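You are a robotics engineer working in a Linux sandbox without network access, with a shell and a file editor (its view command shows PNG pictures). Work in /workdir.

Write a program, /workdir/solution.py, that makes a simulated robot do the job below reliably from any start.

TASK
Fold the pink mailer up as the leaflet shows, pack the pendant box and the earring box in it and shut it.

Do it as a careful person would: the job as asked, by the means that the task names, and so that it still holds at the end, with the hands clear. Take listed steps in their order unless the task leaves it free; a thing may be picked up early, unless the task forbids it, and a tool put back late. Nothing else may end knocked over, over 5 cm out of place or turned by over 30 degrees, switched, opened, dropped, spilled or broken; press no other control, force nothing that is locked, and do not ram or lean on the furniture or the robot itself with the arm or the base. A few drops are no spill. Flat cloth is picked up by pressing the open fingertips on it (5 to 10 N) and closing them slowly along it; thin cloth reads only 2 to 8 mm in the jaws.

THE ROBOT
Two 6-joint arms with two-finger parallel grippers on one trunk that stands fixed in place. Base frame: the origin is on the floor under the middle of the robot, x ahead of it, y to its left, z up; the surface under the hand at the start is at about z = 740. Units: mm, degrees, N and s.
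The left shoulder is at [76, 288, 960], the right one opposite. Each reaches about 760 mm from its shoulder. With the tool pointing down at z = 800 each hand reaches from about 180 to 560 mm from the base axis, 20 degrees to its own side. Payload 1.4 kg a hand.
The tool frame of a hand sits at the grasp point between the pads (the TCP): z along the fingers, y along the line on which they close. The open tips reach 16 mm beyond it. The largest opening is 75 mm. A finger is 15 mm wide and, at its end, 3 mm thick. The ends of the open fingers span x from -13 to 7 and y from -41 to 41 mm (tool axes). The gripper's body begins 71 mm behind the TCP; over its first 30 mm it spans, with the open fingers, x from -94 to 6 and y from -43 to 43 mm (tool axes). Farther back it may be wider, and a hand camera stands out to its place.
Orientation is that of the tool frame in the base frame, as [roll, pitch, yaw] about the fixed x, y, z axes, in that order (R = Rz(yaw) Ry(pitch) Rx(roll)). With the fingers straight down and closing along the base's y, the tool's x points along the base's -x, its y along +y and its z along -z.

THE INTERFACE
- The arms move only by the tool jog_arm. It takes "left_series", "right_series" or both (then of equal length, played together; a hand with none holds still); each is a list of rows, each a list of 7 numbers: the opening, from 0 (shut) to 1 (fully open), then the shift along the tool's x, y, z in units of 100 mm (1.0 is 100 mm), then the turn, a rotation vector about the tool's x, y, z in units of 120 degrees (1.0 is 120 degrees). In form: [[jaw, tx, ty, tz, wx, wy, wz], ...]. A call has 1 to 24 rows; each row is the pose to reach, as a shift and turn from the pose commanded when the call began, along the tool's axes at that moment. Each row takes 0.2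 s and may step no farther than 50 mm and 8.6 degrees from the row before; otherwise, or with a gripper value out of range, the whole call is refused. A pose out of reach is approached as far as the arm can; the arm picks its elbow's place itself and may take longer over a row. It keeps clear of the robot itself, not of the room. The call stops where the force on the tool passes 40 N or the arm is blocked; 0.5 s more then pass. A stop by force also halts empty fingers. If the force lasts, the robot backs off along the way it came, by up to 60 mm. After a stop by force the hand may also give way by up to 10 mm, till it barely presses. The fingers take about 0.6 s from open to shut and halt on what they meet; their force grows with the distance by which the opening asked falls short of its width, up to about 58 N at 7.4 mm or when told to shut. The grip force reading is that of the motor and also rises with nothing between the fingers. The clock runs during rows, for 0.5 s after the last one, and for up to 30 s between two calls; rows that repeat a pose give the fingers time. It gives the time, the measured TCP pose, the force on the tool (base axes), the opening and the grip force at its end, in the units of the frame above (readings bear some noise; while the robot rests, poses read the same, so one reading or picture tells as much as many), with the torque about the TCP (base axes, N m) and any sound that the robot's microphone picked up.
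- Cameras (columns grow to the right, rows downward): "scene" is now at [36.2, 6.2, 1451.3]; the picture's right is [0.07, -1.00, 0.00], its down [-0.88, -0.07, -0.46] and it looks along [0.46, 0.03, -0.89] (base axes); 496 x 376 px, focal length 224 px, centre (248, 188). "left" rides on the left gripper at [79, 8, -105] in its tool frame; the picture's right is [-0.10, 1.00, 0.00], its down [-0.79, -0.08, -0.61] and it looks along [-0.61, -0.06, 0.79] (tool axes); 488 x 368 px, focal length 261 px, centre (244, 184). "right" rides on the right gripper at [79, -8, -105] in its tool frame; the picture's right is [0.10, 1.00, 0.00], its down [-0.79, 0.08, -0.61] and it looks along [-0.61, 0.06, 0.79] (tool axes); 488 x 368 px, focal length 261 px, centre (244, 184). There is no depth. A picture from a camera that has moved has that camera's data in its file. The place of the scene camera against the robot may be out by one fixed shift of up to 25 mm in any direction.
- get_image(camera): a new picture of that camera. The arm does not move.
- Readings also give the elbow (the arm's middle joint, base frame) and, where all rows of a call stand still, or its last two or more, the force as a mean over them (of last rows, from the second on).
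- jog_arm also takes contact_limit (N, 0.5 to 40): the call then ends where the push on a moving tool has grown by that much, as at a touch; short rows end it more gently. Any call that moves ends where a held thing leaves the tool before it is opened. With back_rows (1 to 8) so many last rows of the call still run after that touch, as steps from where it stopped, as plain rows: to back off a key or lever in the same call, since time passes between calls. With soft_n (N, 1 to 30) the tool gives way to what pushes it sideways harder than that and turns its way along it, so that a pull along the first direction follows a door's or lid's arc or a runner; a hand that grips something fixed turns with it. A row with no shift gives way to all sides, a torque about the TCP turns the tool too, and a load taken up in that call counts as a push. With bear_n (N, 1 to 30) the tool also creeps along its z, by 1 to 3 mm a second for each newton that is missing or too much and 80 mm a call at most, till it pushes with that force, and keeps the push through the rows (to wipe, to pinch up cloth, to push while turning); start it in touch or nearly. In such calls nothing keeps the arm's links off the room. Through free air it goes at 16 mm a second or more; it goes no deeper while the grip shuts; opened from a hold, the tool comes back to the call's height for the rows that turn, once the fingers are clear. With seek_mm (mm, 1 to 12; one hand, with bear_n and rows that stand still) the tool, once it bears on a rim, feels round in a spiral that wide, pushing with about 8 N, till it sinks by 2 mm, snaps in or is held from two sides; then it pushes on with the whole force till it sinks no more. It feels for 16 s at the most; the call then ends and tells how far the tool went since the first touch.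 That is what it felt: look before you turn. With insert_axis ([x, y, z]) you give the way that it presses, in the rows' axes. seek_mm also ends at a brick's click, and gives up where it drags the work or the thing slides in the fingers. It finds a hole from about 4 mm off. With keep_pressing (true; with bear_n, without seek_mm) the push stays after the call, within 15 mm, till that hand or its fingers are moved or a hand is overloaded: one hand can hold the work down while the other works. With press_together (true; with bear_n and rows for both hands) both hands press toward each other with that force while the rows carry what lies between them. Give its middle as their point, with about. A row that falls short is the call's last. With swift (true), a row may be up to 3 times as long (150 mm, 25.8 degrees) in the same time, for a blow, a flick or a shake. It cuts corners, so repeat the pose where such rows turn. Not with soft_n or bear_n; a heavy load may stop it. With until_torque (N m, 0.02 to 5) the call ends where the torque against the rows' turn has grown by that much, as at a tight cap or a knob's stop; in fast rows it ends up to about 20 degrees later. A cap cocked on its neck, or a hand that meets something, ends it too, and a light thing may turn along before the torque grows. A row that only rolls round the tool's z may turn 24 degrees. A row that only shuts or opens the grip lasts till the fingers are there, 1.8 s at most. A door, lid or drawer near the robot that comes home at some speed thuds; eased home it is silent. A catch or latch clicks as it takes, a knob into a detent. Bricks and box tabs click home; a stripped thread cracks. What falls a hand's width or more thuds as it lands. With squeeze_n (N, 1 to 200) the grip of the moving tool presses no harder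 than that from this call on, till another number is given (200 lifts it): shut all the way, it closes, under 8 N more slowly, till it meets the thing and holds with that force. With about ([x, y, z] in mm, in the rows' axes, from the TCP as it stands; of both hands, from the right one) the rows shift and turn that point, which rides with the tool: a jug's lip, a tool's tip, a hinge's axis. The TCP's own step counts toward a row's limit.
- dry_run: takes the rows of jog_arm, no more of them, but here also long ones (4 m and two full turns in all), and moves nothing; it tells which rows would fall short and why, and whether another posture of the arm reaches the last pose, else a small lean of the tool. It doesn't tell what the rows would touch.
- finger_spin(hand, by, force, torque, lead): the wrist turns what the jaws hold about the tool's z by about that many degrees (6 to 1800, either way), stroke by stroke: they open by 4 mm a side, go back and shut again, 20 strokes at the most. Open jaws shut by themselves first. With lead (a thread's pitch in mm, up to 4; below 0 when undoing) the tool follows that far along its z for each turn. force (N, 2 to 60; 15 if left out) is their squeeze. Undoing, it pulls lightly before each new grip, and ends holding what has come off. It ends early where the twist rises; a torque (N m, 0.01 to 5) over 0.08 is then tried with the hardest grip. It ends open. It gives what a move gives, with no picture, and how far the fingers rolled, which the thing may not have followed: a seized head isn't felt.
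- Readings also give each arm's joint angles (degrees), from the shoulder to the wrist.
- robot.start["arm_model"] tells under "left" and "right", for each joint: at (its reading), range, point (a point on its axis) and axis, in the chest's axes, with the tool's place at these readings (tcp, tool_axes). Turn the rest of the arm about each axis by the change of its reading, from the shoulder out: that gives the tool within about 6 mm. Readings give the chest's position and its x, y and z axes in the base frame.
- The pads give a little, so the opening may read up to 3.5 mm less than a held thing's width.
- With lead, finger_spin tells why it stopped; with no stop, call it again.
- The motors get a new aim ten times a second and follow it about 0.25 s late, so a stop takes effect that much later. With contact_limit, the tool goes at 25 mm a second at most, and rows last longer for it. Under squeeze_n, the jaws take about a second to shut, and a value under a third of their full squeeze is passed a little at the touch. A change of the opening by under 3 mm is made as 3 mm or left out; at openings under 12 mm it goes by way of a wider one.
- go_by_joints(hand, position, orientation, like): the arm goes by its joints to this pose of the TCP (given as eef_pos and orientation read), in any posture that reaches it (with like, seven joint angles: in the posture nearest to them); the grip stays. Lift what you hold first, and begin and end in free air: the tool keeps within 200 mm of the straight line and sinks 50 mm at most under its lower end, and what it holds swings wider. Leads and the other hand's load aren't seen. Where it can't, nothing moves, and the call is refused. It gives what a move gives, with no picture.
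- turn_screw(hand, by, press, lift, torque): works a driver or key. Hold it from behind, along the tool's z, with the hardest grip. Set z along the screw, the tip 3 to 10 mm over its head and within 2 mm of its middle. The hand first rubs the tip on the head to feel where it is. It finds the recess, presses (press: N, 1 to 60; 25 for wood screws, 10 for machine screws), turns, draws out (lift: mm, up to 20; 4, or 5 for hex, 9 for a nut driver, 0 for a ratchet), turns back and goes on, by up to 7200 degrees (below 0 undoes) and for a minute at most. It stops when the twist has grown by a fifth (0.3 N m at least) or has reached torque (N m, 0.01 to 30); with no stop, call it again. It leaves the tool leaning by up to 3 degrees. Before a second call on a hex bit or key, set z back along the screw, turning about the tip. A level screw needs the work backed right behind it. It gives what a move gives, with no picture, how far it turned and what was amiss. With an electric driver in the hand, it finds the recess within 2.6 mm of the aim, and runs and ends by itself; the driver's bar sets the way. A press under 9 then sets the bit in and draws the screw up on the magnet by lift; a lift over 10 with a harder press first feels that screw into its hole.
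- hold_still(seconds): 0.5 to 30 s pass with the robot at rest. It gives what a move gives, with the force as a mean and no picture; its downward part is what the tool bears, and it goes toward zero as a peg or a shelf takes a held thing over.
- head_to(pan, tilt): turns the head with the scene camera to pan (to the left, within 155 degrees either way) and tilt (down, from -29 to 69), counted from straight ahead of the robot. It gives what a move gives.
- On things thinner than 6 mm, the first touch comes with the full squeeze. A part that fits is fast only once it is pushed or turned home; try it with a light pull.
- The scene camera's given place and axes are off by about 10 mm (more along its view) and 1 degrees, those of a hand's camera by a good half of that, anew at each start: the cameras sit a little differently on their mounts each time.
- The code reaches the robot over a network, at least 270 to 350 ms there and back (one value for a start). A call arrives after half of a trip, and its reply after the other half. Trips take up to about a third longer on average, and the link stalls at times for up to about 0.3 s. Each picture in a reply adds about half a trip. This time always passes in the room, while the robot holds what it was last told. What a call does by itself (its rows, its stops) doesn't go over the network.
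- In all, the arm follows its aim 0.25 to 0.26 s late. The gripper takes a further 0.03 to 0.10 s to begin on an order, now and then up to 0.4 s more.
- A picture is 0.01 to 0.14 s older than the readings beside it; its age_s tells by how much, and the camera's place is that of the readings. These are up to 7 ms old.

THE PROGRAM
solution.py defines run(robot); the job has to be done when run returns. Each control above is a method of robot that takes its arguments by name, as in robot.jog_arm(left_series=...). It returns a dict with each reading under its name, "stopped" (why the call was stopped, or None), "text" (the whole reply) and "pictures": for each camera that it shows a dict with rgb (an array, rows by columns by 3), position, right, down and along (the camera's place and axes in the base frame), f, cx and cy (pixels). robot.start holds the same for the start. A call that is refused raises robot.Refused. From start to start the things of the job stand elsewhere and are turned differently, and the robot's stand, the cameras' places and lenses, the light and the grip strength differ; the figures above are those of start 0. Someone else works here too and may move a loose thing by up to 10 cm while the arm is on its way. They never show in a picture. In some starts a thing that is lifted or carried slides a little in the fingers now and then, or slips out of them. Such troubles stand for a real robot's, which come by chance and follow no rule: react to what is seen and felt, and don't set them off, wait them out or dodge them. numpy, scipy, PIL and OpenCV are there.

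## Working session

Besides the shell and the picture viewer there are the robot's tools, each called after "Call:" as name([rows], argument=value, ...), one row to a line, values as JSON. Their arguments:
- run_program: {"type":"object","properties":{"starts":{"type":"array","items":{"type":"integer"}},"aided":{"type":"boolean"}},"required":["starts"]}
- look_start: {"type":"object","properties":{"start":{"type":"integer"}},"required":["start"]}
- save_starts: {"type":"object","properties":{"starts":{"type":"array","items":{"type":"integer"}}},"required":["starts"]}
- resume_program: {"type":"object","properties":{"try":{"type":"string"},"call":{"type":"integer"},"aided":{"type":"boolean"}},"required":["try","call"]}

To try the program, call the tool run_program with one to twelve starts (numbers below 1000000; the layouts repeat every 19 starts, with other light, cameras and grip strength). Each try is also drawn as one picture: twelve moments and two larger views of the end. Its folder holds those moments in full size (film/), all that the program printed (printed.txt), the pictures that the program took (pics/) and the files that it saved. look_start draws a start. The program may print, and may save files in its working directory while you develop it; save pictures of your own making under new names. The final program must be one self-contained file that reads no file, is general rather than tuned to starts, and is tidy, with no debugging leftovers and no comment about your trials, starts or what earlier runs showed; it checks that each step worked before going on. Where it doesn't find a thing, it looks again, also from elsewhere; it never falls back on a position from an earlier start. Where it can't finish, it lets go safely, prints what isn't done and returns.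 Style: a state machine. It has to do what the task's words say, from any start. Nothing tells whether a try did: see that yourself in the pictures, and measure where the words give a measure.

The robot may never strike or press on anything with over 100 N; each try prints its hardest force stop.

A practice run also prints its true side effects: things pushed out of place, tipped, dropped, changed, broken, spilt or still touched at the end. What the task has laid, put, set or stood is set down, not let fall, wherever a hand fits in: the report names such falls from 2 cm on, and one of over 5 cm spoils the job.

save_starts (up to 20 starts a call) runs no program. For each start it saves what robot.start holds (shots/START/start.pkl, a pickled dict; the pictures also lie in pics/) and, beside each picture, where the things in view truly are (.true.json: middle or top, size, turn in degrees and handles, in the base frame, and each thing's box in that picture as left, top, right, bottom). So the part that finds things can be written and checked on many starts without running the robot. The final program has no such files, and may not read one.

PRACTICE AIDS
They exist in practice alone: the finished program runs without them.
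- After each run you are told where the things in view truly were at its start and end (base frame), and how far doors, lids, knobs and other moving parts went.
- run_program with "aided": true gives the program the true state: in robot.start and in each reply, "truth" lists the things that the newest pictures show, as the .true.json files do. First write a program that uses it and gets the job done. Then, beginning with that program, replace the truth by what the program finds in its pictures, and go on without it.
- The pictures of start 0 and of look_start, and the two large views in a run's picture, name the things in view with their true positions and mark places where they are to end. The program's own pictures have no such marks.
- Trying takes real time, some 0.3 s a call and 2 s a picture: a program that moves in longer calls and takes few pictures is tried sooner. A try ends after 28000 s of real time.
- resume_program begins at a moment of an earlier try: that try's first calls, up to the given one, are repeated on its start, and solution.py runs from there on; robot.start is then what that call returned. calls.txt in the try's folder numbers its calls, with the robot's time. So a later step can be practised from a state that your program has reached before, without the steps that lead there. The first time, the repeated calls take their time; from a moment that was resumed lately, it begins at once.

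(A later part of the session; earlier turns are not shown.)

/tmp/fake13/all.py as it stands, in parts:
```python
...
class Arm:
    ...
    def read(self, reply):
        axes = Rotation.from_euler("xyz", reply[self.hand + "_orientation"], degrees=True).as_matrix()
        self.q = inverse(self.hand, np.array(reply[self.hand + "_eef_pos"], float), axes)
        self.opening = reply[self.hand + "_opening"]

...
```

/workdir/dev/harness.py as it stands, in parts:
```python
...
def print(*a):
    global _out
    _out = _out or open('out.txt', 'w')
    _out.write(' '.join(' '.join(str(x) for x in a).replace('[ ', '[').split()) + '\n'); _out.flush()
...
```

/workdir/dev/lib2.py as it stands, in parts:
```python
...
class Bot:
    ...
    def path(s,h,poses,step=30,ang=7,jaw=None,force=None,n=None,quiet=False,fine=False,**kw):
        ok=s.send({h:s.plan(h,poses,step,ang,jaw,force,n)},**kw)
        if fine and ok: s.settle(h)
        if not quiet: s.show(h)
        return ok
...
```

```bash
cd /workdir; for d in runs/105_* runs/110_*; do echo -n "$d: "; grep -A12 "crease the back wall" $d/printed.txt | grep look | head -1 | grep -o "bw=[^ ]*\|lbe=[^ ]*\|rbe=[^ ]*" | tr '\n' ' '; echo -n " | rolls: "; grep -c "^[0-9]* roll the right" $d/printed.txt; done; cat src/e_motion.py
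```

```text
runs/105_start0:  | rolls: 0
runs/105_start1:  | rolls: 0
runs/105_start11:  | rolls: 0
runs/105_start12:  | rolls: 0
runs/105_start2:  | rolls: 0
runs/105_start4:  | rolls: 0
runs/105_start5:  | rolls: 0
runs/105_start9:  | rolls: 0
runs/110_start10:  | rolls: 0
runs/110_start12:  | rolls: 0
runs/110_start13:  | rolls: 0
runs/110_start15:  | rolls: 0
runs/110_start17:  | rolls: 0
runs/110_start18:  | rolls: 0
runs/110_start4:  | rolls: 0
runs/110_start7:  | rolls: 0
runs/110_start8:  | rolls: 0
# ---------------------------------------------------------------- moving the arms

ROBOT_BODY = np.r_[balls(sheet(vec(100, -430, 880), 62 * EX, 860 * EY, 25), 14),
                   balls(sheet(vec(150, -430, 780), 70 * EZ, 860 * EY, 25), 23)]
MOST_ROWS = 24
FULL_SQUEEZE = 200
MOST_LEAD = 100.0    # a command farther ahead of the hand counts as blocked
PARK = np.array([-22.0, 8, 100, 66, 90, -8])


@dataclass
class Aim:
    """A pose for a hand, in the mailer's frame."""
    place: np.ndarray          # where the working point is to be
    axes: np.ndarray
    jaw: float = 0.0           # opening in mm
    force: tuple = (0, 0, 0)   # what the working point is to push with
    point: tuple = (0, 0, 0)   # the working point, from midway between the tips, in the tool's axes
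    folds: dict = field(default_factory=dict)  # the creases that stand otherwise by then

    def moved(self, shift, **changes):
        return replace(self, place=np.add(self.place, shift), **changes)

    def pushing(self, force):
        return replace(self, force=force)

    def slack(self):
        return replace(self, force=(0, 0, 0))

    def drawn_back(self, distance, **changes):
        return self.moved(-distance * self.axes[:, 2], **changes)

    def tip(self, mailer):
        return mailer.world(self.place - self.axes @ self.point), mailer.axes @ self.axes


class Motion:
    """Moves the soft arms: each command leads its target by the friction and the load to be expected."""

    def __init__(self, robot):
        self.robot = robot
        self.arms = {hand: Arm(hand, robot.start) for hand in SIDE}
        self.mailer = None
        self.things = {}  # balls that outline the other things on the table
        self.clicks = 0   # how many clicks the microphone has picked up
        self.chance = np.random.default_rng(0)

    # -- commands

    def jog(self, series, **options):
        """Plays (joint command, opening) rows of equal number for one hand or both."""
        rows, arguments = self.divided(series), {}
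        before = {hand: (arm.command, arm.q) for hand, arm in self.arms.items()}
        for hand in rows:
            arm, (commands, jaws) = self.arms[hand], zip(*rows[hand][:MOST_ROWS])
            start, chain = Chain(hand, arm.command), Chain(hand, commands)
            shifts, turns = (chain.tcp - start.tcp) @ start.axes / 100, rotvec(start.axes.T @ chain.axes) / 120
            arguments[hand + "_series"] = np.c_[np.clip(np.array(jaws) / OPEN, 0, 1), shifts, turns].tolist()
            arm.adrift |= arm.asked < arm.opening - 1 < max(jaws)
            arm.command, arm.jaw, arm.asked = commands[-1], jaws[-1], jaws[-1]
        reply, done = self.robot.jog_arm(**arguments, **options), MOST_ROWS
        for arm in self.arms.values():
            arm.read(reply)
        self.clicks += "".join(re.findall(r"heard: .*", reply["text"])).count("click")
        slip = re.search(r"row (\d+).*left the tool", reply["stopped"] or "")
        short = re.search(r"(\w+) hand out of reach.*?row (\d+).*?short by (?!0\.0 mm and \d\.)([\d.]+)",
                          reply["text"])
        if slip:
            done = int(slip[1])
            for hand in rows:
                self.arms[hand].command = self.arms[hand].q
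                rows[hand] += rows[hand][-1:]
            self.press_again(rows, before)
        elif short:
            for hand in rows:
                commands = [before[hand][0]] + [q for q, _ in rows[hand][:int(short[2])]]
                self.arms[hand].fall_short(*commands[-2:], float(short[3]) * (hand == short[1]))
            raise (Crowded if "other arm" in reply["text"] else Trouble)(f"the {short[1]} hand fell short of its aim")
        elif reply["stopped"]:
            for hand in rows:
                self.arms[hand].halt()
            self.press_again(rows, before)
            raise Trouble(f"an arm stopped: {reply['stopped']}")
        if len(rows[hand]) > done:
            self.jog({hand: rest[done:] for hand, rest in rows.items()}, **options)

    def divided(self, series):
        """The rows, with more between them wherever a step would be too long."""
        rows, last = {hand: [] for hand in series}, {hand: self.arms[hand].command for hand in series}
        for step in zip(*series.values()):
            ends = [Chain(hand, [last[hand], q]) for hand, (q, _) in zip(series, step)]
            parts = 1 + int(max(max(norm(c.tcp[1] - c.tcp[0]) / 45, norm(rotvec(c.axes[0].T @ c.axes[1])) / 8)
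                                for c in ends))
            for hand, (q, jaw) in zip(series, step):
                rows[hand] += [(between, jaw) for between in np.linspace(last[hand], q, parts + 1)[1:]]
                last[hand] = q
        return rows

    def press_again(self, moved, before):
        """A stop also sets the resting arm's command to where that arm stood, which takes its push away."""
        for hand in set(SIDE) - set(moved):
            arm = self.arms[hand]
            command, arm.command = before[hand]
            if arm.push.any():
                self.jog({hand: [(command, arm.jaw)] * 2})

    def lead(self, hand, targets, jaws, pushes):
        arm, rows = self.arms[hand], []
        if (joint_margin(np.array(targets)) < np.minimum(1, joint_margin(arm.target) - .5)).any():
            raise Trouble(f"the {hand} hand cannot reach its aim")
        for q, jaw, push in zip(targets, jaws, pushes):
            arm.drift = np.clip(arm.drift + (q - arm.target) / .1, -1, 1)
            arm.target, arm.push = q, push
            rows.append((q + PLAY * arm.drift + arm.trim + push * (1 / STIFFNESS + FLEX), jaw))
        return rows

    def torques(self, hand, q, aim):
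        """Torques for the aim's push, or for as much of it as keeps the command near and off the robot's body."""
        chain = Chain(hand, q)
        push = chain.torques(chain.tcp + chain.axes @ (TIP + aim.point), self.mailer.axes @ aim.force)
        pushes = np.linspace(0, 1, 21)[:, None] * push
        commands = q + pushes * (1 / STIFFNESS + FLEX)
        room = self.arms[hand].clearance(commands, aim.jaw, ROBOT_BODY).min(0)
        able = (room >= min(room[0], 0)) & (norm(Chain(hand, commands).tcp - chain.tcp) < MOST_LEAD)
        return pushes[able][-1]

    def move(self, step=12, least=1, **aims):
        """Takes one hand or both through their aims in straight lines, `step` mm a row."""
        series = {hand: [] for hand in aims}
        for ends in zip(*aims.values()):
            legs = [(self.arms[hand].tip(self.arms[hand].target), aim.tip(self.mailer))
                    for hand, aim in zip(aims, ends)]
            count = max(least, *(int(max(norm(b[0] - a[0]), 3 * norm(rotvec(a[1].T @ b[1]))) / step) + 1
                                 for a, b in legs))
            share = np.linspace(0, 1, count + 1)[1:, None]
            for hand, aim, (a, b) in zip(aims, ends, legs):
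                arm = self.arms[hand]
                targets = arm.posture(a[0] + share * (b[0] - a[0]), a[1] @ turn(share * rotvec(a[1].T @ b[1])))
                push = self.torques(hand, targets[-1], aim)
                series[hand] += self.lead(hand, targets, arm.jaw + share[:, 0] * (aim.jaw - arm.jaw),
                                          arm.push + share * (push - arm.push))
                arm.jaw = aim.jaw
        self.jog(series)

    def grip(self, hand, jaw, squeeze=FULL_SQUEEZE):
        self.arms[hand].squeeze = squeeze
        self.jog({hand: [(self.arms[hand].command, jaw)]}, squeeze_n=squeeze)
        return self.arms[hand].opening

    def settle(self, hand, within=1.2):
        """In free air, trims away what friction has left between the target and the readings."""
        arm = self.arms[hand]
        for _ in range(4):
            if norm(arm.tip()[0] - arm.tip(arm.target)[0]) < within:
                return
            miss, changed = arm.target - arm.q, arm.resume()
            off = np.abs(miss) > .08
            arm.drift = np.where(off, np.clip(arm.drift + 1.2 * np.sign(miss), -1, 1), arm.drift)
            arm.trim = np.clip(arm.trim + .7 * miss * off * (not changed), -1.2, 1.2)
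            self.jog({hand: self.lead(hand, [arm.target], [arm.jaw], [arm.push])})

    def where(self, hand, point=(0, 0, 0)):
        """Where a working point of the hand has got to, in the mailer's frame."""
        tip, axes = self.arms[hand].tip(self.arms[hand].strained())
        return self.mailer.local(tip + axes @ point)

    def now(self, hand):
        """The aim at which the hand stays as it is, without pushing."""
        tip, axes = self.arms[hand].tip(self.arms[hand].target)
        return Aim(self.mailer.local(tip), self.mailer.axes.T @ axes, self.arms[hand].jaw)

    def drive(self, hand, aims, most=4.0, within=3.0):
        """Goes through aims against a load, pushing up to `most` N harder wherever the hand lags. Gives the last lag."""
        arm, extra, lag = self.arms[hand], 0.0, 0.0
        for aim in aims:
            way = np.array(aim.force) / max(norm(aim.force), 1e-6)
            for _ in range(3):
                self.move(step=7, least=2, **{hand: [replace(aim, force=aim.force + extra * way)]})
                lag, spent = (aim.place - self.where(hand, aim.point)) @ way, extra >= most
                chain = Chain(hand, arm.q)
                levers = chain.torques(chain.tcp + chain.axes @ TIP, self.mailer.axes @ way)
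                give = levers ** 2 @ np.radians(1000 / STIFFNESS + 1000 * FLEX)
                extra = np.clip(extra + .8 * lag / (give + .5), -norm(aim.force) / 2, most)
                if lag < within or spent:
                    break
        return lag

    def insist(self, most, within, step, **aims):
        """Goes to one aim a hand, and aims up to `most` mm beyond while the hands lag."""
        shift = np.zeros(3)
        for _ in range(3):
            self.move(step=step, least=3, **{hand: [aim.moved(shift)] for hand, aim in aims.items()})
            lag = np.mean([aim.place - self.where(hand, aim.point) for hand, aim in aims.items()], 0)
            if norm(lag) < within:
                break
            shift = (shift + .8 * lag) * min(1, most / norm(shift + .8 * lag))

    # -- free moves

    def posture(self, hand, aim):
        return self.arms[hand].posture(*aim.tip(self.mailer))

    def obstacles(self, hand):
        other = self.arms[OTHER[hand]]
        around = [ROBOT_BODY, other.outline(other.q, other.jaw) + [0, 0, 0, 15], *self.things.values()]
        return np.concatenate(around + ([self.mailer.outline()] if self.mailer else []))

    def room(self, hand, postures, jaw, obstacles):
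        arm = self.arms[hand]
        room = [*arm.clearance(postures, jaw, obstacles), *arm.headroom(postures, jaw)]
        if arm.load:
            room.append((norm(obstacles[:, :3] - arm.tip(postures)[0][:, None]) - obstacles[:, 3]).min(1) - arm.load)
        return np.min(room, axis=0)

    def apart(self, hand, postures, jaw):
        """For each posture, how far the arm keeps from the other one."""
        other = self.arms[OTHER[hand]]
        return self.arms[hand].clearance(postures, jaw, other.outline(other.q, other.jaw)).min(0)

    def route(self, hand, goal, jaw, berth):
        """Postures between which the arm can go straight by its joints, with a berth for the other arm; or None."""
        arm, obstacles, ends = self.arms[hand], self.obstacles(hand), np.array([self.arms[hand].target, goal])
        margin = min(14, joint_margin(ends).min() - .1)

        def rooms(postures):
            return np.array([self.room(hand, postures, jaw, obstacles), self.apart(hand, postures, jaw) - berth])

        at_ends, tips = rooms(ends), arm.tip(ends)[0]

        def spare(postures):
            needed = np.minimum(18, (at_ends[..., None] - 2 + .15 * norm(arm.tip(postures)[0] - tips[:, None])).min(1))
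            return np.minimum((rooms(postures) - needed).min(0), joint_margin(postures) - margin)

        def free(a, b):
            postures = np.linspace(a, b, int(np.abs(b - a).max() / 2) + 4)
            return all((spare(postures[k::4]) >= 0).all() for k in (2, 0, 1, 3))

        def ways_out(q):
            tip, axes = arm.tip(q)
            shifts = [-b * axes[:, 2] + u * EZ for b, u in ((70, 0), (0, 60), (50, 70), (0, 140), (130, 40))]
            return [[q]] + [[q, p] for p in arm.posture(tip + np.array(shifts), axes) if free(q, p)]

        def grown(tree):
            way = tree[self.chance.integers(len(tree))]
            tip, axes = arm.tip(way[-1])
            postures = arm.posture(tip + self.chance.normal(size=(12, 3)) * 45 + 20 * EZ,
                                   turn(self.chance.normal(size=(12, 3)) * 10) @ axes)
            best = postures[spare(postures).argmax()]
            return [way + [best]] if free(way[-1], best) else []

        outs, ins, tried = ways_out(ends[0]), ways_out(goal), set()
        for _ in range(150):
            for (i, out), (k, into) in itertools.product(enumerate(outs), enumerate(ins)):
                if (i, k) not in tried and (max(i, k) < 6 or i == len(outs) - 1 and k < 4 or k == len(ins) - 1 and i < 4):
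                    tried.add((i, k))
                    if free(out[-1], into[-1]):
                        return out[1:] + into[::-1]
            homeward = [next((way for way in tree[:-4:-1] + tree[:6] if free(way[-1], PARK)), None) for tree in (outs, ins)]
            if all(homeward):
                return homeward[0][1:] + [PARK] + homeward[1][::-1]
            outs, ins = (tree + ([] if way else grown(tree)) for tree, way in zip((outs, ins), homeward))
        return None

    def swing(self, hand, goal, jaw):
        """Takes an arm through free air to a posture."""
        arm = self.arms[hand]
        if joint_margin(goal) < 1:
            raise Trouble(f"the {hand} hand cannot reach its aim")
        widest, targets, last = max(jaw, arm.jaw), [], arm.target
        route = self.route(hand, goal, widest, 45) or self.route(hand, goal, widest, 15)
        if not route:
            raise Crowded(f"the {hand} hand finds no free way")
        for q in route:
            share = np.linspace(0, 1, int(np.abs(q - last).max() / 5) + 3)[1:, None]
            targets += list(last + (q - last) * (share + share ** 2 * (3 - 2 * share)) / 2)
            last = q
        arm.trim = np.zeros(6)
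        rows = self.lead(hand, targets, np.linspace(arm.jaw, jaw, len(targets)), np.zeros((len(targets), 6)))
        self.jog({hand: rows}, squeeze_n=arm.squeeze if arm.load else FULL_SQUEEZE)
        arm.resume()

    def travel(self, hand, aim):
        self.swing(hand, self.posture(hand, aim), aim.jaw)

    def park(self, hand):
        if norm(PARK - self.arms[hand].target) > 8:
            self.swing(hand, PARK, self.arms[hand].jaw)
```

```bash
cd /workdir; cat dev/o.sh dev/s.sh dev/mk.py; head -c 1500 runs/110_start12/printed.txt; ls runs/110_start12; cat dev/j1.py | head -50
```

```text
#!/bin/bash
cd /workdir; R=$(ls -d runs/* | sort -V | tail -1); cat $R/out.txt | grep -E "${1:-.}" | sed -E "s/ (${3:-xxx})=-?[0-9]+//g" | cut -c1-${2:-170}
#!/bin/bash
# s.sh run [context]: troubles of each try
cd /workdir; for R in $(ls -d runs/$1_* | sort -V); do echo "== $R: $(grep -E '^[0-9]+ ' $R/out.txt | tail -1 | cut -c1-60) $(tail -2 $R/out.txt | tr '\n' ' ' | cut -c1-110)"; python3 - $R/out.txt <<'P'
import sys,re,collections
last='';c=collections.Counter()
for l in open(sys.argv[1]):
    m=re.match(r'(\d+) (.*) \[call (\d+)',l)
    if m:
        c[m[2]]+=1
        if c[m[2]]>1+m[2].startswith('pack'): print('   again',m[1],m[2])
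        last=m[1]
    elif re.match(r'Could|Traceback|\w*Error',l) or l.startswith('TEXT') and 'left the tool' not in l: print('  ',last,l.strip()[:150])
P
done
"""mk.py experiment [run mark]: builds solution.py; with a mark, for resuming."""
import sys,glob,base64,pickle,os
os.chdir('/workdir')
src=''.join(open(f).read() for f in sorted(glob.glob('src/[a-y]_*.py'))); state=''; mark=''
if len(sys.argv)>2:
    r=sys.argv[2].split('.'); run=glob.glob(f'runs/{int(r[0]):03d}_'+(f'start{r[1]}' if r[1:] else '*'))[0]; mark=sys.argv[3]; b=open(f'{run}/mark_{mark}.pkl','rb').read(); state=base64.b64encode(b).decode(); print('resume',os.path.basename(run),'call',pickle.loads(b)['_n'])
open('solution.py','w').write(src+f'STATE={state!r}\nMARK={mark!r}\n'+open('dev/harness.py').read()+open(f'dev/{sys.argv[1]}.py').read()+(f'STOP={os.environ["STOP"]!r}\n' if 'STOP' in os.environ else ''))
calls.txt
film
film.png
log.pkl
mark_1.pkl
mark_10.pkl
mark_11.pkl
mark_12.pkl
mark_13.pkl
mark_14.pkl
mark_15.pkl
mark_16.pkl
mark_17.pkl
mark_18.pkl
mark_19.pkl
mark_2.pkl
mark_20.pkl
mark_21.pkl
mark_22.pkl
mark_23.pkl
mark_3.pkl
mark_4.pkl
mark_5.pkl
mark_6.pkl
mark_7.pkl
mark_8.pkl
mark_9.pkl
out.txt
pics
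printed.txt
solution.py
class D(Job):
    """logs"""
    def true(s):
        m, T = true_mailer(s.robot.truth.values(), s.mailer); last = max(t['n'] for t in s.robot.truth.values())
        p = true_mailer([t for t in s.robot.truth.values() if t['n'] >= min(last, getattr(s, 'since', 0))], m)[0]; return p
    def accept(s, hand, costs, aims):
        z = aims[len(aims) // 2].axes[:, 2]
        print(f'   plan {hand[0]} cost', np.minimum(costs, 999).round().astype(int), f'lean {np.degrees(np.arccos(-z[2])):.0f} to {atan2(-z[1], -z[0]):.0f} cam {atan2(aims[len(aims) // 2].axes[1, 0], aims[len(aims) // 2].axes[0, 0]):.0f}')
        super().accept(hand, costs, aims)
    def view(s, camera, doubt=None):
        v = super().view(camera, doubt); s.since = s.since if getattr(s, 'seen', 0) else s.robot.n; s.seen = getattr(s, 'seen', []) + [v]; return v
    def report(s, tag):
        fits = ' '.join('%.3f/%d' % (a, b / 1000) for a, b in (v.misfit(s.mailer) for v in s.seen)); s.seen = []
        if not s.robot.truth: return print('  ', tag, fits, brief(s.mailer))
        t = s.true(); fresh = {k.replace('pink mailer ', '') for k, v in s.robot.truth.items() if v['n'] >= s.since}
        g = getattr(s, 'gauge', np.zeros(3)); d = np.array([s.mailer.x - t.x, s.mailer.y - t.y, s.mailer.yaw - t.yaw]) - g
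        if tag == 'glance' and norm(d * [1, 1, 2]) < 3.5 and max(map(float, re.findall(r'(\S+)/', fits))) < .02: return
        print('  ', tag, fits, 'at', np.array([s.mailer.x, s.mailer.y, s.mailer.yaw]).round(), 'off', d, *([f'{short(k)}={s.mailer.folds[k]:.0f}' + (f'({t.folds[k]:.0f})' if abs(s.mailer.folds[k] - t.folds[k]) > 2.5 and k in fresh else '') for k in CREASES if (abs(t.folds[k]) > 2 or abs(s.mailer.folds[k]) > 2) and k not in s.fixed] if tag == 'look' else []))
    def look(s, hand, unsure):
        s.seen = []
        try: super().look(hand, unsure)
        finally: s.report('look')
    def glance(s, hand):
        s.seen = []
        try: super().glance(hand)
        finally: s.report('glance')
    def relocate(s):
        s.seen = []; super().relocate(); s.report('relocate')
    def fit_errors(s, *a):
        s.worst = super().fit_errors(*a); return s.worst
    def prepare(s):
        super().prepare(); s.seen = []
        if s.robot.truth: t = s.true(); s.gauge = np.array([s.mailer.x - t.x, s.mailer.y - t.y, s.mailer.yaw - t.yaw])
        print('   cal', brief(s.mailer), 'gauge', getattr(s, 'gauge', 0), 'worst %.1f' % s.worst, 'edge', s.front_edge, {k: np.array([b.x, b.y, b.yaw]).round() for k, b in s.blocks.items()}, 'leaflet', s.things.get('leaflet', np.zeros((1, 4)))[:, 0].min().round())
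    def bear_down(s, hand, aim, kind, *a):
        if kind == 'pin': print('   pin at', aim.place[:2])
        super().bear_down(hand, aim, kind, *a)
    def move(s, step=12, least=1, **aims):
        super().move(step, least, **aims)
        if traceback.extract_stack()[-2].name == 'seat_tabs' and norm(list(aims.values())[0][-1].force) > 10:
            (h, seq), = aims.items(); print('   press', s.where(h, seq[-1].point).round(1), norm(seq[-1].force), s.robot.last[h + '_ft_force'])
    def push(s, *a):
        lag = super().push(*a); print('   lag %.1f' % lag); return lag
    def grip(s, hand, jaw, squeeze=FULL_SQUEEZE):
        o = super().grip(hand, jaw, squeeze)
        if jaw == 0 and o > 1: print(f'   grip {hand[0]} {o}')
        return o
    def note(s, b):
        super().note(b); t = s.robot.truth.get(b.name)
        if t and s.calibrated: print('   box', b.name, np.array([b.x, b.y, b.yaw, b.floor]), 'true', np.array(t['centre']) + np.r_[s.gauge[:2], 0], t['yaw'], t.get('tilt'), 'local', s.mailer.local(b.centre))
```

```bash
cd /workdir; for d in runs/105_* runs/110_*; do echo -n "$d: "; grep -A12 "crease the back wall" $d/out.txt | grep look | head -1 | grep -o "bw=[^ ]*\|lbe=[^ ]*\|rbe=[^ ]*" | tr '\n' ' '; echo -n " | rolls: "; grep -c "^[0-9]* roll the right" $d/out.txt; done; cat src/g_strokes.py src/h_holds.py
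```

```text
runs/105_start0: bw=88 lbe=-15 rbe=-17  | rolls: 1
runs/105_start1: bw=89 lbe=-19 rbe=-19  | rolls: 1
runs/105_start11: bw=88 lbe=-16 rbe=-16  | rolls: 1
runs/105_start12:  | rolls: 0
runs/105_start2: bw=90 lbe=-19 rbe=-20  | rolls: 1
runs/105_start4: bw=89 lbe=-16 rbe=-18  | rolls: 1
runs/105_start5: bw=88 lbe=-16 rbe=-17  | rolls: 1
runs/105_start9: bw=90 lbe=-18 rbe=-18  | rolls: 1
runs/110_start10:  | rolls: 0
runs/110_start12: bw=86 lbe=-10 rbe=-11  | rolls: 2
runs/110_start13: bw=87 lbe=-16 rbe=-19  | rolls: 1
runs/110_start15: bw=92 lbe=-26 rbe=-25  | rolls: 1
runs/110_start17: bw=93 lbe=-30 rbe=-28  | rolls: 1
runs/110_start18: bw=89 lbe=-18 rbe=-17  | rolls: 1
runs/110_start4: bw=90 lbe=-18 rbe=-20  | rolls: 1
runs/110_start7: bw=85 lbe=-11 rbe=-11  | rolls: 2
runs/110_start8: bw=90 lbe=-19 rbe=-19  | rolls: 1
# ---------------------------------------------------------------- planning strokes

FINGER = 3.0    # thickness of a fingertip
ELASTIC = 13.0  # a crease springs back fully from this angle
MOST_COST = 150


def lacking(have, need):
    """Cost of having less room than is wanted."""
    return 10 * (np.maximum(need - have, 0) / need) ** 2 + 20 * np.maximum(-have, 0) / need


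def standing(mailer, but=()):
    """The card that stands clear of the table."""
    card = mailer.outline([name for name in PANELS if name not in but] + ["base"])
    return card[card[:, 2] > TABLE + 2 * CARD]


@dataclass
class Mark:
    """One moment of a stroke: how the mailer stands, where the fingertip is and how it pushes."""
    mailer: Mailer
    place: np.ndarray
    way: np.ndarray
    force: float = 0.0
    gap: float = 0.0  # how far the fingers keep from the card

    def ahead(self, gap=10):
        return replace(self, place=self.place - gap * self.way, force=0, gap=gap)


class Strokes(Watch):
    """Chooses how to hold a hand so that only its fingertips touch the card, and pushes panels over."""

    def postures(self, hand, places, axes, points):
        tips = places - np.einsum("...ij,...j->...i", axes, np.asarray(points, float))
        return self.arms[hand].posture(self.mailer.world(tips), self.mailer.axes @ axes)

    def cost(self, hand, postures, jaw, force, mailer, touched, others=None):
        """How cramped each posture is, among the card, the other things, and the balls `others` or the other arm."""
        arm, other, chain = self.arms[hand], self.arms[OTHER[hand]], Chain(hand, postures)
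        others = other.outline(other.q, other.jaw) if others is None else others
        push = chain.torques(chain.tcp + chain.axes @ TIP, force @ self.mailer.axes.T)
        commands, untouched = postures + (1 / STIFFNESS + FLEX) * push, standing(mailer, touched)
        around = np.concatenate([ROBOT_BODY, *self.things.values()])
        terms = [3 * lacking(np.minimum(joint_margin(postures), joint_margin(commands) + 5), 16),
                 lacking(arm.headroom(postures, jaw)[1], 20),
                 lacking(np.min(arm.clearance(postures, jaw, around), 0), 30),
                 lacking(np.min(arm.clearance(postures, jaw, others), 0) - 25, 40),
                 lacking(arm.clearance(postures, jaw, mailer.outline())[1], 26)]
        if len(untouched):
            terms.append(lacking(arm.clearance(postures, jaw, untouched)[0], 14))
        if np.any(force):
            terms.append(3 * lacking(arm.clearance(commands, jaw, ROBOT_BODY).min(0) + 10, 20))
            terms.append(5 * (norm(Chain(hand, commands).tcp - chain.tcp) / MOST_LEAD) ** 4)
        return sum(terms)

    def best(self, hand, options, touched=(), others=None, bias=0):
        """Of several lists of aims, the one that leaves the most room."""
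        costs = np.zeros((len(options), len(options[0])))
        for k, aims in enumerate(zip(*options)):
            places, axes, points, jaws, forces = (np.array([getattr(aim, key) for aim in aims], float)
                                                  for key in ("place", "axes", "point", "jaw", "force"))
            postures = self.postures(hand, places, axes, points)
            able = (joint_margin(postures) > 3) & np.isfinite(costs).all(1)
            costs[~able, k] = np.inf
            if able.any():
                costs[able, k] = self.cost(hand, postures[able], jaws.max(), forces[able],
                                           self.mailer.folded(aims[0].folds), touched, others)
        chosen = np.argmin(costs.sum(1) + bias)
        self.accept(hand, costs[chosen], options[chosen])
        return options[chosen]

    def accept(self, hand, costs, aims):
        if max(costs) > MOST_COST:
            raise Trouble(f"the {hand} hand has no room for its stroke")

    def plan(self, hand, marks, touched):
        """Aims with which the shut fingers push the touched panels through the marks, the hand never ahead of them."""
        arm, steps = self.arms[hand], []
        for mark in marks:
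            points = corner(POSES, mark.way)
            able = joint_margin(self.postures(hand, mark.place, POSES, points)) > 4
            if not able.any():
                raise Trouble(f"the {hand} hand cannot reach the {touched[0]}")
            axes, points, back, pushed = POSES[able], points[able], np.full(able.sum(), 40.0), mark.mailer.outline(touched)
            for _ in range(7):
                postures = self.postures(hand, mark.place - back[:, None] * mark.way, axes, points)
                back = np.clip(back - arm.clearance(postures, 0, pushed)[0] + .7 * mark.gap, 0, 40)
            postures = self.postures(hand, mark.place - back[:, None] * mark.way, axes, points)
            cost = self.cost(hand, postures, 0, mark.force * mark.way, mark.mailer, touched)
            cost += (back / 8) ** 2 + lacking(arm.headroom(postures, 0)[0], 4) + 1e3 * (joint_margin(postures) < 3)
            card, way = mark.mailer.outline(riders(touched[0]))[::2], np.r_[self.mailer.axes @ mark.way, 0]
            cost += 2 * lacking(arm.clearance(postures, 0, np.r_[card + 30 * way, card + 60 * way])[1], 12)
            kept = np.argsort(cost)[:500]
            steps.append([values[kept] for values in (cost, postures, axes, points, back)])
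        total, links = steps[0][0], []
        for before, after in zip(steps, steps[1:]):
            change = after[1][:, None] - before[1]
            ways = total + dot(change, change) / 300
            links.append(ways.argmin(1))
            total = ways.min(1) + after[0]
        chosen = [total.argmin()]
        for link in links[::-1]:
            chosen.insert(0, link[chosen[0]])
        aims = [Aim(mark.place - back[k] * mark.way, axes[k], 0, mark.force * mark.way, points[k])
                for mark, (_, _, axes, points, back), k in zip(marks, steps, chosen)]
        self.accept(hand, [step[0][k] for step, k in zip(steps, chosen)], aims)
        return aims

    def swept(self, hand, aims):
        return np.concatenate([self.arms[hand].outline(self.posture(hand, aim), aim.jaw) for aim in aims])

    def mark_on(self, name, angle, point, moment=0, panel=None, way=1, folds=None):
        """The mark for folding a crease further (`way` 1) or back (-1) to an angle, by a point of the flat blank."""
        mailer = self.mailer.folded({**(folds or {}), name: angle})
        axes, shift = mailer.frames[panel or name]
        radius = (vec(*point, 0) - PANELS[name].hinge) @ PANELS[name].outward
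        bent = np.clip(way * (angle - self.mailer.folds[name]) / ELASTIC, 0, 1)
        return Mark(mailer, shift + axes @ vec(*point, CARD * (way < 0)), way * axes[:, 2], bent * moment / radius)

    def riding(self, aim, name, before, after):
        """Where an aim that rides on a panel comes to when the folds change."""
        (a, p), (b, q) = (self.mailer.folded(folds).frames[name] for folds in (before, after))
        return replace(aim, place=b @ a.T @ (aim.place - p) + q, axes=b @ a.T @ aim.axes, folds=after)

    def carried(self, aim, goal):
        """Where an aim that rides with the mailer comes to when the mailer goes to `goal`."""
        spin = self.mailer.axes.T @ goal.axes
        return replace(aim, place=self.mailer.local(goal.world(aim.place)), axes=spin @ aim.axes, force=spin @ aim.force)

    def approach(self, hand, *aims, within=2.0):
        """Travels to the first aim, checks from there where the mailer is, and comes to rest at the last."""
        self.travel(hand, aims[0])
        self.glance(hand)
        self.move(**{hand: aims[-1:]})
        self.settle(hand, within)

    def push(self, hand, marks, touched, rest):
        """Pushes a panel through the marks, and lets it spring back. At the mark `rest` it has left the fingers.

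        Gives how far the fingers stayed short of the last mark.
        """
        aims = self.plan(hand, marks, touched)
        self.approach(hand, aims[0], within=2.5)
        self.move(step=7, **{hand: aims[1:]})
        lag = (aims[-1].place - self.where(hand, aims[-1].point)) @ marks[-1].way
        back = aims[-2:rest:-1] + [aims[rest].moved(-8 * marks[rest].way)]
        self.move(step=14, **{hand: [aim.slack() for aim in back]})
        return lag


# ---------------------------------------------------------------- holding and moving the mailer

def side_wall(side):
    return [f"{side} {name}" for name in ("outer wall", "wall top", "inner wall")]


def ears(side):
    return [f"{side} back ear", f"{side} front ear"]


WALL_MIDDLE = 84.5       # Y of the middle of a rolled side wall
WALL_TOP = 66.0
DOUBLE_WALL = (6, 13.5)  # what the jaws read on a side wall that is latched


@dataclass
class Hold:
    hand: str
    kind: str            # "pin", "clasp", "wall" or "rim"
    force: np.ndarray
    way_out: np.ndarray
    place: np.ndarray = None  # where the fingers have come to rest on the mailer


class Holds(Strokes):
    """Ways in which one hand keeps the mailer still for the other, and in which the mailer is moved."""

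    def __init__(self, robot):
        super().__init__(robot)
        self.holds = {}

    def holding(self, hand):
        return self.holds[hand].kind if hand in self.holds else None

    def bear_down(self, hand, aim, kind, force, way_out):
        self.holds[hand] = Hold(hand, kind, force, way_out)
        self.move(least=3, **{hand: [aim.pushing(-3 * EZ), aim.pushing(force)]})
        self.holds[hand].place = self.where(hand)

    def slipped(self, hand):
        hold = self.holds.get(hand)
        return bool(hold) and hold.kind != "pin" and (hold.place is None or norm(self.where(hand) - hold.place) > 10)

    def release(self, hand):
        """Lets go of the mailer, if this hand holds it."""
        hold = self.holds.pop(hand, None)
        if hold:
            aim = self.now(hand)
            self.move(least=3, **{hand: [aim.pushing(hold.force / 6), aim]})
            if hold.kind != "pin":
                self.grip(hand, 25)
            self.move(**{hand: [aim.moved(hold.way_out, jaw=self.arms[hand].jaw)]})

    def clear(self, *hands):
        for hand in hands:
            self.release(hand)
            self.park(hand)

    def pin(self, hand, places, stroke, wall, most):
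        """Presses the flat card on the table with shut fingers, clear of the other hand's stroke and the wall's swing.

        Of the places, those near the wall hold best, and those near the table's edge do not hold at all.
        """
        self.park(OTHER[hand])
        poses = POSES[::2][POSES[::2, 2, 2] < -cos(47)]
        levers = [.25 * abs(x - PANELS[wall].hinge[0]) + 5 * lacking(self.mailer.x + x - self.front_edge, 60) for x, _ in places]
        options = [[Aim(vec(*place, CARD), axes, 0, -20 * EZ, corner(axes, -EZ))] for place in places for axes in poses]
        card = [standing(self.mailer.folded({wall: angle}))[::2] for angle in np.arange(most, self.mailer.folds[wall], -9)]
        others = np.r_[self.swept(OTHER[hand], stroke), np.concatenate(card) - [0, 0, 0, 20]]
        aim = self.best(hand, options, others=others, bias=np.add.outer(levers, 16 * (1 + poses[:, 2, 2])).ravel())[0].slack()
        self.approach(hand, aim.moved(25 * EZ), aim.moved(3 * EZ))
        self.bear_down(hand, aim, "pin", -20 * EZ, 25 * EZ)

    def clasp(self, hand):
        """Draws the half-raised front wall upright between the jaws, and presses its foot on the table."""
        s, options = SIDE[hand], []
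        for y, lean in itertools.product((25, 35, 45), (25, 30, 35, 40)):
            axes = turn(-3 * EY) @ tool(90 * s, lean, 90 * s)
            options.append([Aim(vec(x, s * y, CARD), axes, jaw,
                                point=corner(axes, -EZ) * EX + np.sign(axes[0, 1]) * jaw / 2 * EY)
                            for x, jaw in ((-48, 66), (-51, 3))])
        middle = balls(self.mailer.world(sheet(vec(-100, 0, 60), 200 * EX, 200 * EZ, 20)), -10)
        wide, shut = self.best(hand, options, ["front wall"], middle)
        self.approach(hand, wide.moved(70 * EZ), wide.moved(5 * EZ))
        self.move(least=3, **{hand: [wide.pushing(-4 * EZ)]})
        self.move(step=2.5, **{hand: [shut.pushing(-4 * EZ)]})
        self.grip(hand, 0, 40)
        self.bear_down(hand, replace(shut, jaw=0), "clasp", -16 * EZ, 70 * EZ)

    def take_wall(self, hand):
        """Grips the latched side wall on the hand's own side, and presses it on the table."""
        options = [[Aim(vec(x, SIDE[hand] * WALL_MIDDLE, 40), tool(camera, lean, 180), 30, -12 * EZ)]
                   for x in (-20, -10, 0) for lean in (10, 20, 30, 40) for camera in (180, 0)]
        aim = self.best(hand, options, side_wall(hand) + ears(hand))[0].slack()
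        self.approach(hand, aim.drawn_back(45))
        self.move(**{hand: [aim]})
        self.settle(hand, 1.5)
        if not DOUBLE_WALL[0] < self.grip(hand, 0) < DOUBLE_WALL[1]:
            raise Trouble(f"the {hand} hand has missed its wall")
        self.bear_down(hand, replace(aim, jaw=0), "wall", -12 * EZ, 70 * EZ)

    def take_rim(self, hand):
        """Sets the slightly open jaws on the outer edge of a side wall, out of the lid's way."""
        s, jaw, force, options = SIDE[hand], 10, vec(0, -3 * SIDE[hand], -16), []
        for lean, x in itertools.product((52, 58), (-15, 0)):
            axes = tool(180, lean, 90 * s)
            options.append([Aim(vec(x, s * (89.5 - jaw * cos(lean)), WALL_TOP), axes, jaw, force,
                                vec(2, np.sign(axes[2, 1]) * jaw / 2, 0))])
        aim = self.best(hand, options, PANELS)[0].slack()
        self.approach(hand, aim.moved((0, 22 * s, 10)), aim.moved((0, 10 * s, 4)), within=1.2)
        self.move(step=4, least=3, **{hand: [aim.moved((0, -3 * s, 4))]})
        self.bear_down(hand, aim.moved(-3 * s * EY), "rim", force, vec(0, 30 * s, 30))

    # -- moving the mailer

    def gap(self, mailer, names=("leaflet", *SIZES)):
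        """How far the mailer keeps from these things."""
        card = cKDTree(mailer.outline()[:, :3])
        return min([(card.query(thing[:, :3])[0] - thing[:, 3]).min() for name, thing in self.things.items() if name in names] + [100])

    def course(self, goal):
        """Poses by which the mailer gets to `goal`, turning early or late so as to keep off the other things."""
        start, end = np.array([[m.x, m.y, wrap(m.yaw)] for m in (self.mailer, goal)])
        share = np.linspace(0, 1, 9)[1:, None]
        courses = [[Mailer(*pose, self.mailer.folds) for pose in start + (end - start) * share ** np.array(haste)]
                   for haste in ((1, 1, 1), (1, 1, 2), (1, 1, .6), (2, .7, 2), (.7, 2, 2))]
        return max(courses, key=lambda course: min(15, *map(self.gap, course)))

    def carry(self, goal, clamp=5, press=3):
        """Clamps the mailer between both hands, by a flat edge or a wall on either side, and slides it on the table."""
        course = self.course(goal)
        edges = {"back ear": (78, 135), "inner wall": (0, WALL_END), "front ear": (-78, 135)}
        flat = [(x, y) for name, (x, y) in edges.items()
                if all(self.mailer.place(f"{side} {name}", (x, s * y, 0))[2] < 2 for side, s in SIDE.items())]
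        aims = self.clamping(flat, 11, course) if flat else self.clamping([(-10, WALL_MIDDLE + 5)], 35, course)

        def both(make):
            return {hand: make(aims[hand], s) for hand, s in SIDE.items()}

        def along(aim, s):
            path = [self.carried(aim.pushing((0, -s * clamp, -press)), pose) for pose in course]
            way = path[-1].place - aim.place
            return [a.pushing(a.force + .9 * press * way / max(norm(way), 20)) for a in path]

        for hand, s in SIDE.items():
            self.travel(hand, aims[hand].moved((0, 12 * s, 30)))
        self.glance("right")
        self.move(step=6, **both(lambda a, s: [a.moved(12 * s * EY, force=-press * EZ)]))
        self.move(step=3, least=4, **both(lambda a, s: [a.pushing((0, -s * force, -press)) for force in (3, clamp + 1)]))
        paths = both(along)
        self.move(step=8, **{hand: path[:-1] for hand, path in paths.items()})
        self.insist(25, 5, 8, **{hand: path[-1] for hand, path in paths.items()})
        self.mailer = course[-1]
        self.move(step=8, least=3, **both(lambda a, s: [a.moved(12 * s * EY, force=-EZ), a.moved((0, 24 * s, 8)),
                                                        a.moved((0, 28 * s, 50))]))

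    def clamping(self, spots, lean, course):
        """For each hand, the aim at the pair of edges by which both can best follow the course."""
        choices = []
        for spot, hand in itertools.product(spots, SIDE):
            s, tilts = SIDE[hand], np.arange(0, 45, 5)
            aims = [Aim(vec(spot[0], s * (spot[1] + 1.5), 0), turn(-tilt * EY) @ tool(180, lean, 90 * s),
                        point=(7.5 * min(1, tilt / 10), 0, 0)) for tilt in tilts]
            costs = .06 * tilts
            for ridden in zip(*([aim.moved(14 * s * EY), self.carried(aim, course[3]), self.carried(aim, course[-1])]
                                for aim in aims)):
                postures = np.array([self.posture(hand, aim) for aim in ridden])
                costs = costs + self.cost(hand, postures, 0, 0 * EZ, Mailer(0, 0, 0), PANELS, ROBOT_BODY)
                costs[joint_margin(postures) < 3] = np.inf
            choices.append((costs.min(), aims[costs.argmin()]))
        left, right = min(zip(choices[::2], choices[1::2]), key=lambda pair: pair[0][0] + pair[1][0])
        self.accept("left", [left[0]], [left[1]])
        self.accept("right", [right[0]], [right[1]])
        return {"left": left[1], "right": right[1]}

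    def drag(self, hand, goal):
        """Lifts the mailer a little with the hand that grips it, and sets it down at `goal`."""
        aim, course = self.now(hand), self.course(goal)
        self.move(least=3, **{hand: [aim, aim.moved(10 * EZ)]})
        self.move(**{hand: [self.carried(aim.moved(10 * EZ), pose) for pose in course[1::2]]})
        self.mailer = course[-1]
        self.move(least=3, **{hand: [aim, aim.pushing(self.holds[hand].force)]})
```

```bash
cd /workdir; cut -c1-170 runs/110_start10/out.txt | head -40; cat dev/tr.sh; cat dev/trace.txt; cat src/a_geom.py | sed -n 1,110p
```

```text
1 survey the table [call 0 t 0 cpu 1]
cal 427.2 227.4 -2.3 gauge [-7.3 -3.3 -0.7] worst 2.8 edge 234.0 {'board': array([476., -143., -24.]), 'pendant box': array([498., -97., -26.]), 'earring box': array([457
2 move the mailer to work on the back wall [call 75 t 220 cpu 30]
plan l cost [0] lean 12 to 114 cam 180
plan r cost [1] lean 23 to -150 cam 180
look 0.000/61 at [326. 193. -1.] off [-0.1 -0.3 0.2]
3 hook the left lid wing [call 87 t 254 cpu 31]
plan l cost [2 3] lean 29 to -111 cam 175
grip l 71.2
look 0.000/74 0.000/98 at [328. 195. -0.] off [1.3 0.5 0.2]
4 hook the left lid wing [call 104 t 286 cpu 33]
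plan l cost [2 3] lean 29 to -111 cam 175
grip l 72.6
look 0.000/22 0.000/29 at [327. 196. 0.] off [0.1 -0.2 0.1]
5 hook the left lid wing [call 117 t 316 cpu 34]
plan l cost [2 3] lean 29 to -111 cam 175
grip l 72.6
look 0.000/22 0.000/29 at [328. 199. 1.] off [0.2 0.1 0.1]
6 hook the left lid wing [call 132 t 347 cpu 35]
plan l cost [2 3] lean 29 to -111 cam 175
grip l 72.8
look 0.000/86 0.000/94 at [328. 200. 1.] off [0.3 -0.1 0.2]
7 hook the left lid wing [call 149 t 381 cpu 37]
STOPPED
END cpu 36 wall 223 calls 149
#!/bin/bash
# tr.sh run mark state-regex "creases" [extra python]
cd /workdir; cat dev/j1.py dev/trace.txt > dev/j2.py; echo "TRACE=('$3','$4')" >> dev/j2.py; echo "$5" >> dev/j2.py; python3 dev/mk.py j2 $1 $2
class E(D):
    """traces the truth after each aim of a state"""
    def move(s, step=12, least=1, **aims):
        if not getattr(s, 'trace', None) or len(aims) > 1: return super().move(step, least, **aims)
        (hand, seq), = aims.items()
        for aim in seq: super().move(step, least, **{hand: [aim]}); s.note_truth(hand)
    def grip(s, hand, *a):
        o = super().grip(hand, *a)
        if getattr(s, 'trace', None): s.note_truth(hand)
        return o
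    def note_truth(s, hand):
        for cam in CAMS or ('scene', hand): s.robot.get_image(camera=cam)
        t = true_mailer(s.robot.truth.values(), s.mailer)[0]; a = s.arms[hand]
        print('    ~', s.robot.n, hand[0], 'tip', s.where(hand).round(), 'aim', s.now(hand).place.round(), 'jaw %.0f' % a.opening, 'm', (np.array([t.x - s.mailer.x, t.y - s.mailer.y, t.yaw - s.mailer.yaw]) + s.gauge).round(), *[f'{short(k)}={t.folds[k]:.0f}' for k in s.trace])
    def perform(s, state):
        if getattr(s, 'traced', 0) and not ALL: raise SystemError('stop')
        s.traced = bool(re.search(TRACE[0], state.name)); s.trace = s.traced and [k for k in CREASES if short(k) in TRACE[1].split()]
        super().perform(state)
def run(robot): launch(robot, E, body)
CAMS, ALL = (), False
"""Folds the pink mailer, packs the pendant box and the earring box in it, and shuts it.

Units are mm, degrees and N. "World" is the robot's base frame. The mailer's own frame has its
origin on the table under the middle of the base, X toward the lid, Y to the left and Z up.
"""
import itertools
import re
from collections import Counter
from contextlib import suppress
from dataclasses import dataclass, field, replace
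from functools import cached_property, partial
from typing import Callable

import cv2
import numpy as np
from scipy.linalg import block_diag
from scipy.ndimage import gaussian_filter1d
from scipy.optimize import least_squares
from scipy.spatial import cKDTree
from scipy.spatial.transform import Rotation

TABLE = 740.0
EX, EY, EZ = np.eye(3)
SIDE = {"left": 1, "right": -1}
OTHER = {"left": "right", "right": "left"}


class Trouble(Exception):
    """A step did not go as planned; the state machine looks again and decides anew."""


class Crowded(Trouble):
    """The arms are in each other's way."""


# ---------------------------------------------------------------- geometry

def sin(deg):
    return np.sin(np.radians(deg))


def cos(deg):
    return np.cos(np.radians(deg))


def atan2(y, x):
    return np.degrees(np.arctan2(y, x))


def wrap(deg):
    return (deg + 180) % 360 - 180


def norm(v):
    return np.linalg.norm(v, axis=-1)


def dot(a, b):
    return np.sum(a * b, axis=-1)


def vec(x, y, z):
    return np.stack(np.broadcast_arrays(x, y, z), axis=-1).astype(float)


def turn(rotvec):
    return Rotation.from_rotvec(np.array(rotvec, float), degrees=True).as_matrix()


def rotvec(matrix):
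    return Rotation.from_matrix(matrix).as_rotvec(degrees=True)


def heading(deg):
    return vec(cos(deg), sin(deg), 0)


def tool(camera, lean=0, toward=0):
    """Orientation of a hand that points down with its camera on the side `camera` (an azimuth),
    after its wrist has leant over by `lean` toward the azimuth `toward`."""
    return turn(lean * heading(toward + 90)) @ turn((camera - 180) * EZ) @ np.diag([-1.0, 1, -1])


def line(a, b, step):
    a, b = np.asarray(a, float), np.asarray(b, float)
    return np.linspace(a, b, int(norm(b - a) / step) + 2)


def spread(centre, reach, step):
    return centre + np.linspace(-reach, reach, 2 * int(np.ceil(reach / step)) + 1)


def sheet(corner, along, across, step):
    """Points that cover a parallelogram."""
    return (line(corner, corner + along, step)[:, None] + line(0 * across, across, step)).reshape(-1, 3)


def balls(points, radius=0.0):
    return np.c_[points, np.full(len(points), radius)]


def given_pose(picture):
    axes = np.column_stack([picture[key] for key in ("right", "down", "along")])
    return np.array(picture["position"], float), Rotation.from_matrix(axes).as_matrix()
```

```bash
cd /workdir; dev/tr.sh 110.10 3 hook "lw L bw" "CAMS=('left',)"; cat dev/last.py; for d in runs/10[0-9]_* runs/11[0-9]_*; do python3 - $d <<'P'
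import sys,re
L=open(sys.argv[1]+'/out.txt').read().split('\n') if __import__('os').path.exists(sys.argv[1]+'/out.txt') else []
for i,l in enumerate(L):
    if re.match(r'\d+ hook',l):
        seg=L[i+1:i+7]; g=[x.split()[-1] for x in seg if 'grip' in x][:1]; p=[re.sub(r'.*lean','lean',x) for x in seg if 'plan' in x][:1]; lk=[x for x in seg if 'look' in x][:1]
        print(sys.argv[1][5:], l.split()[3], p, g, re.findall(r'at \[(.*?)\]',lk[0]) if lk else '', re.findall(r'(?:lw|rfe)=\S+',lk[0]) if lk else '')
P
done
```

```text
resume 110_start10 call 87
"""last.py cam [from] [step] [x0 y0 x1 y1]: montage of the last run's pictures"""
import glob,cv2,numpy as np,sys
run=sorted(glob.glob('/workdir/runs/*_*'))[-1]; a=sys.argv[1:]
fs=sorted(glob.glob(f'{run}/pics/*{a[0]}.png'),key=lambda f:int(f.split('/')[-1].split('_')[0]))[int(a[1]) if a[1:] else 0::int(a[2]) if a[2:] else 1][:9]
x0,y0,x1,y1=map(int,a[3:7]) if a[3:] else (0,0,488,368)
ims=[cv2.resize(np.uint8(np.clip(cv2.imread(f)[y0:y1,x0:x1]*1.3,0,255)),(380,380*(y1-y0)//(x1-x0))) for f in fs]
ims+=[0*ims[0]]*(-len(ims)%3); print(len(fs))
cv2.imwrite('/workdir/v/a.png',np.vstack([np.hstack(ims[i:i+3]) for i in range(0,len(ims),3)]))
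103_start0 left ['lean 28 to -90 cam 180'] ['71.4'] ['315. 178. -0.'] ['lw=12']
103_start1 left ['lean 28 to -90 cam 180'] ['71.3'] ['305. 192. -1.'] ['lw=2']
103_start1 left ['lean 28 to -90 cam 180'] ['69.9'] ['305. 191. -1.'] ['lw=15']
103_start1 right ['lean 29 to 69 cam 175'] ['72.2'] ['369. 187. -1.'] ['lw=23', 'rfe=15']
103_start12 left ['lean 28 to -90 cam 180'] ['70.3'] ['310. 236. 3.'] ['lw=14']
103_start12 right ['lean 34 to 52 cam 170'] ['71.4'] ['360. 251. 0.'] ['lw=22', 'rfe=16']
103_start14 left ['lean 28 to -90 cam 180'] ['72.2'] ['283. 169. 5.'] []
103_start14 left ['lean 28 to -90 cam 180'] ['71.3'] ['283. 168. 4.'] ['lw=15']
103_start14 right ['lean 34 to 52 cam 170'] ['69.1'] ['364. 187. -2.'] ['lw=24', 'rfe=16']
103_start2 left ['lean 28 to -90 cam 180'] ['71.4'] ['314. 190. -2.'] []
103_start2 left ['lean 28 to -90 cam 180'] ['72.4'] ['316. 191. -1.'] []
103_start2 left ['lean 28 to -90 cam 180'] ['72.8'] ['314. 192. -1.'] ['lw=14']
103_start2 right ['lean 29 to 69 cam 175'] ['72.4'] ['369. 190. -0.'] ['lw=23', 'rfe=16']
103_start5 left ['lean 28 to -90 cam 180'] ['54.2'] ['304. 180. -4.'] ['lw=12']
103_start5 right ['lean 29 to 69 cam 175'] ['72.1'] ['369. 192. -3.'] ['lw=23', 'rfe=16']
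103_start9 left ['lean 28 to -90 cam 180'] ['70.6'] ['310. 182. 2.'] ['lw=7']
103_start9 right ['lean 29 to 69 cam 175'] ['71.9'] ['369. 192. -0.'] ['lw=23', 'rfe=16']
105_start0 left ['lean 28 to -90 cam 180'] ['73.3'] ['316. 183. 1.'] ['lw=14']
105_start0 right ['lean 29 to 69 cam 175'] ['71.7'] ['374. 193. -1.'] ['lw=22', 'rfe=15']
105_start1 left ['lean 28 to -90 cam 180'] ['72.5'] ['310. 191. -1.'] ['lw=7']
105_start1 right ['lean 29 to 69 cam 175'] ['72.2'] ['374. 193. -2.'] ['lw=23', 'rfe=17']
105_start11 left ['lean 29 to -111 cam 175'] ['73.0'] ['310. 135. 3.'] ['lw=14']
105_start11 right ['lean 29 to 69 cam 175'] ['71.1'] ['367. 177. 1.'] ['lw=21', 'rfe=17']
105_start12 left ['lean 28 to -90 cam 180'] ['72.6'] ['314. 233. 1.'] ['lw=12']
105_start2 left ['lean 28 to -90 cam 180'] ['67.5'] ['310. 186. -1.'] ['lw=13']
105_start2 right ['lean 29 to 69 cam 175'] ['66.5'] ['369. 191. -0.'] ['lw=23', 'rfe=17']
105_start4 left ['lean 29 to -111 cam 175'] ['71.7'] ['332. 190. -2.'] ['lw=13']
105_start4 right ['lean 29 to 69 cam 175'] ['71.7'] ['366. 190. 1.'] ['lw=21', 'rfe=17']
105_start5 left ['lean 28 to -90 cam 180'] ['72.8'] ['309. 188. -0.'] ['lw=15']
105_start5 right ['lean 29 to 69 cam 175'] ['69.6'] ['374. 199. -2.'] ['lw=21', 'rfe=15']
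105_start9 left ['lean 28 to -90 cam 180'] ['68.0'] ['308. 184. 1.'] ['lw=15']
105_start9 right ['lean 29 to 69 cam 175'] ['72.3'] ['371. 193. -0.'] ['lw=21', 'rfe=17']
110_start10 left ['lean 29 to -111 cam 175'] ['71.2'] ['328. 195. -0.'] []
110_start10 left ['lean 29 to -111 cam 175'] ['72.6'] ['327. 196. 0.'] []
110_start10 left ['lean 29 to -111 cam 175'] ['72.6'] ['328. 199. 1.'] []
110_start10 left ['lean 29 to -111 cam 175'] ['72.8'] ['328. 200. 1.'] []
110_start10 left [] []  
110_start12 left ['lean 28 to -90 cam 180'] ['58.5'] ['313. 233. 1.'] ['lw=12']
110_start12 right ['lean 29 to 69 cam 175'] ['73.0'] ['362. 248. 0.'] ['lw=22', 'rfe=18']
110_start13 left ['lean 29 to -111 cam 175'] ['72.0'] ['314. 192. 1.'] ['lw=13']
110_start13 right ['lean 29 to 69 cam 175'] ['70.2'] ['385. 197. -1.'] ['lw=21', 'rfe=16']
110_start15 left ['lean 28 to -90 cam 180'] ['72.0'] ['314. 191. 1.'] ['lw=6']
110_start15 left ['lean 28 to -90 cam 180'] ['72.5'] ['314. 190. 0.'] ['lw=16']
110_start15 right ['lean 29 to 69 cam 175'] ['54.7'] ['390. 209. -5.'] ['lw=22', 'rfe=13']
110_start17 left ['lean 29 to -111 cam 175'] ['71.6'] ['315. 193. -0.'] ['lw=14']
110_start17 right ['lean 29 to 69 cam 175'] ['67.7'] ['381. 190. -0.'] ['lw=23', 'rfe=16']
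110_start18 left ['lean 28 to -90 cam 180'] ['55.2'] ['317. 200. -1.'] ['lw=11']
110_start18 right ['lean 29 to 69 cam 175'] ['72.5'] ['385. 214. -0.'] ['lw=21', 'rfe=16']
110_start4 left ['lean 29 to -111 cam 175'] ['71.1'] ['333. 190. -2.'] ['lw=14']
110_start4 right ['lean 29 to 69 cam 175'] ['71.7'] ['382. 192. 0.'] ['lw=21', 'rfe=17']
110_start7 left ['lean 28 to -90 cam 180'] ['71.3'] ['314. 187. 3.'] []
110_start7 left ['lean 28 to -90 cam 180'] ['72.6'] ['314. 188. 3.'] ['lw=14']
110_start7 right ['lean 29 to 69 cam 175'] ['70.6'] ['379. 193. -1.'] ['lw=23', 'rfe=17']
110_start8 left ['lean 28 to -90 cam 180'] ['55.3'] ['307. 179. 2.'] ['lw=10']
110_start8 right ['lean 29 to 69 cam 175'] ['72.2'] ['382. 192. 0.'] ['lw=22', 'rfe=16']
```

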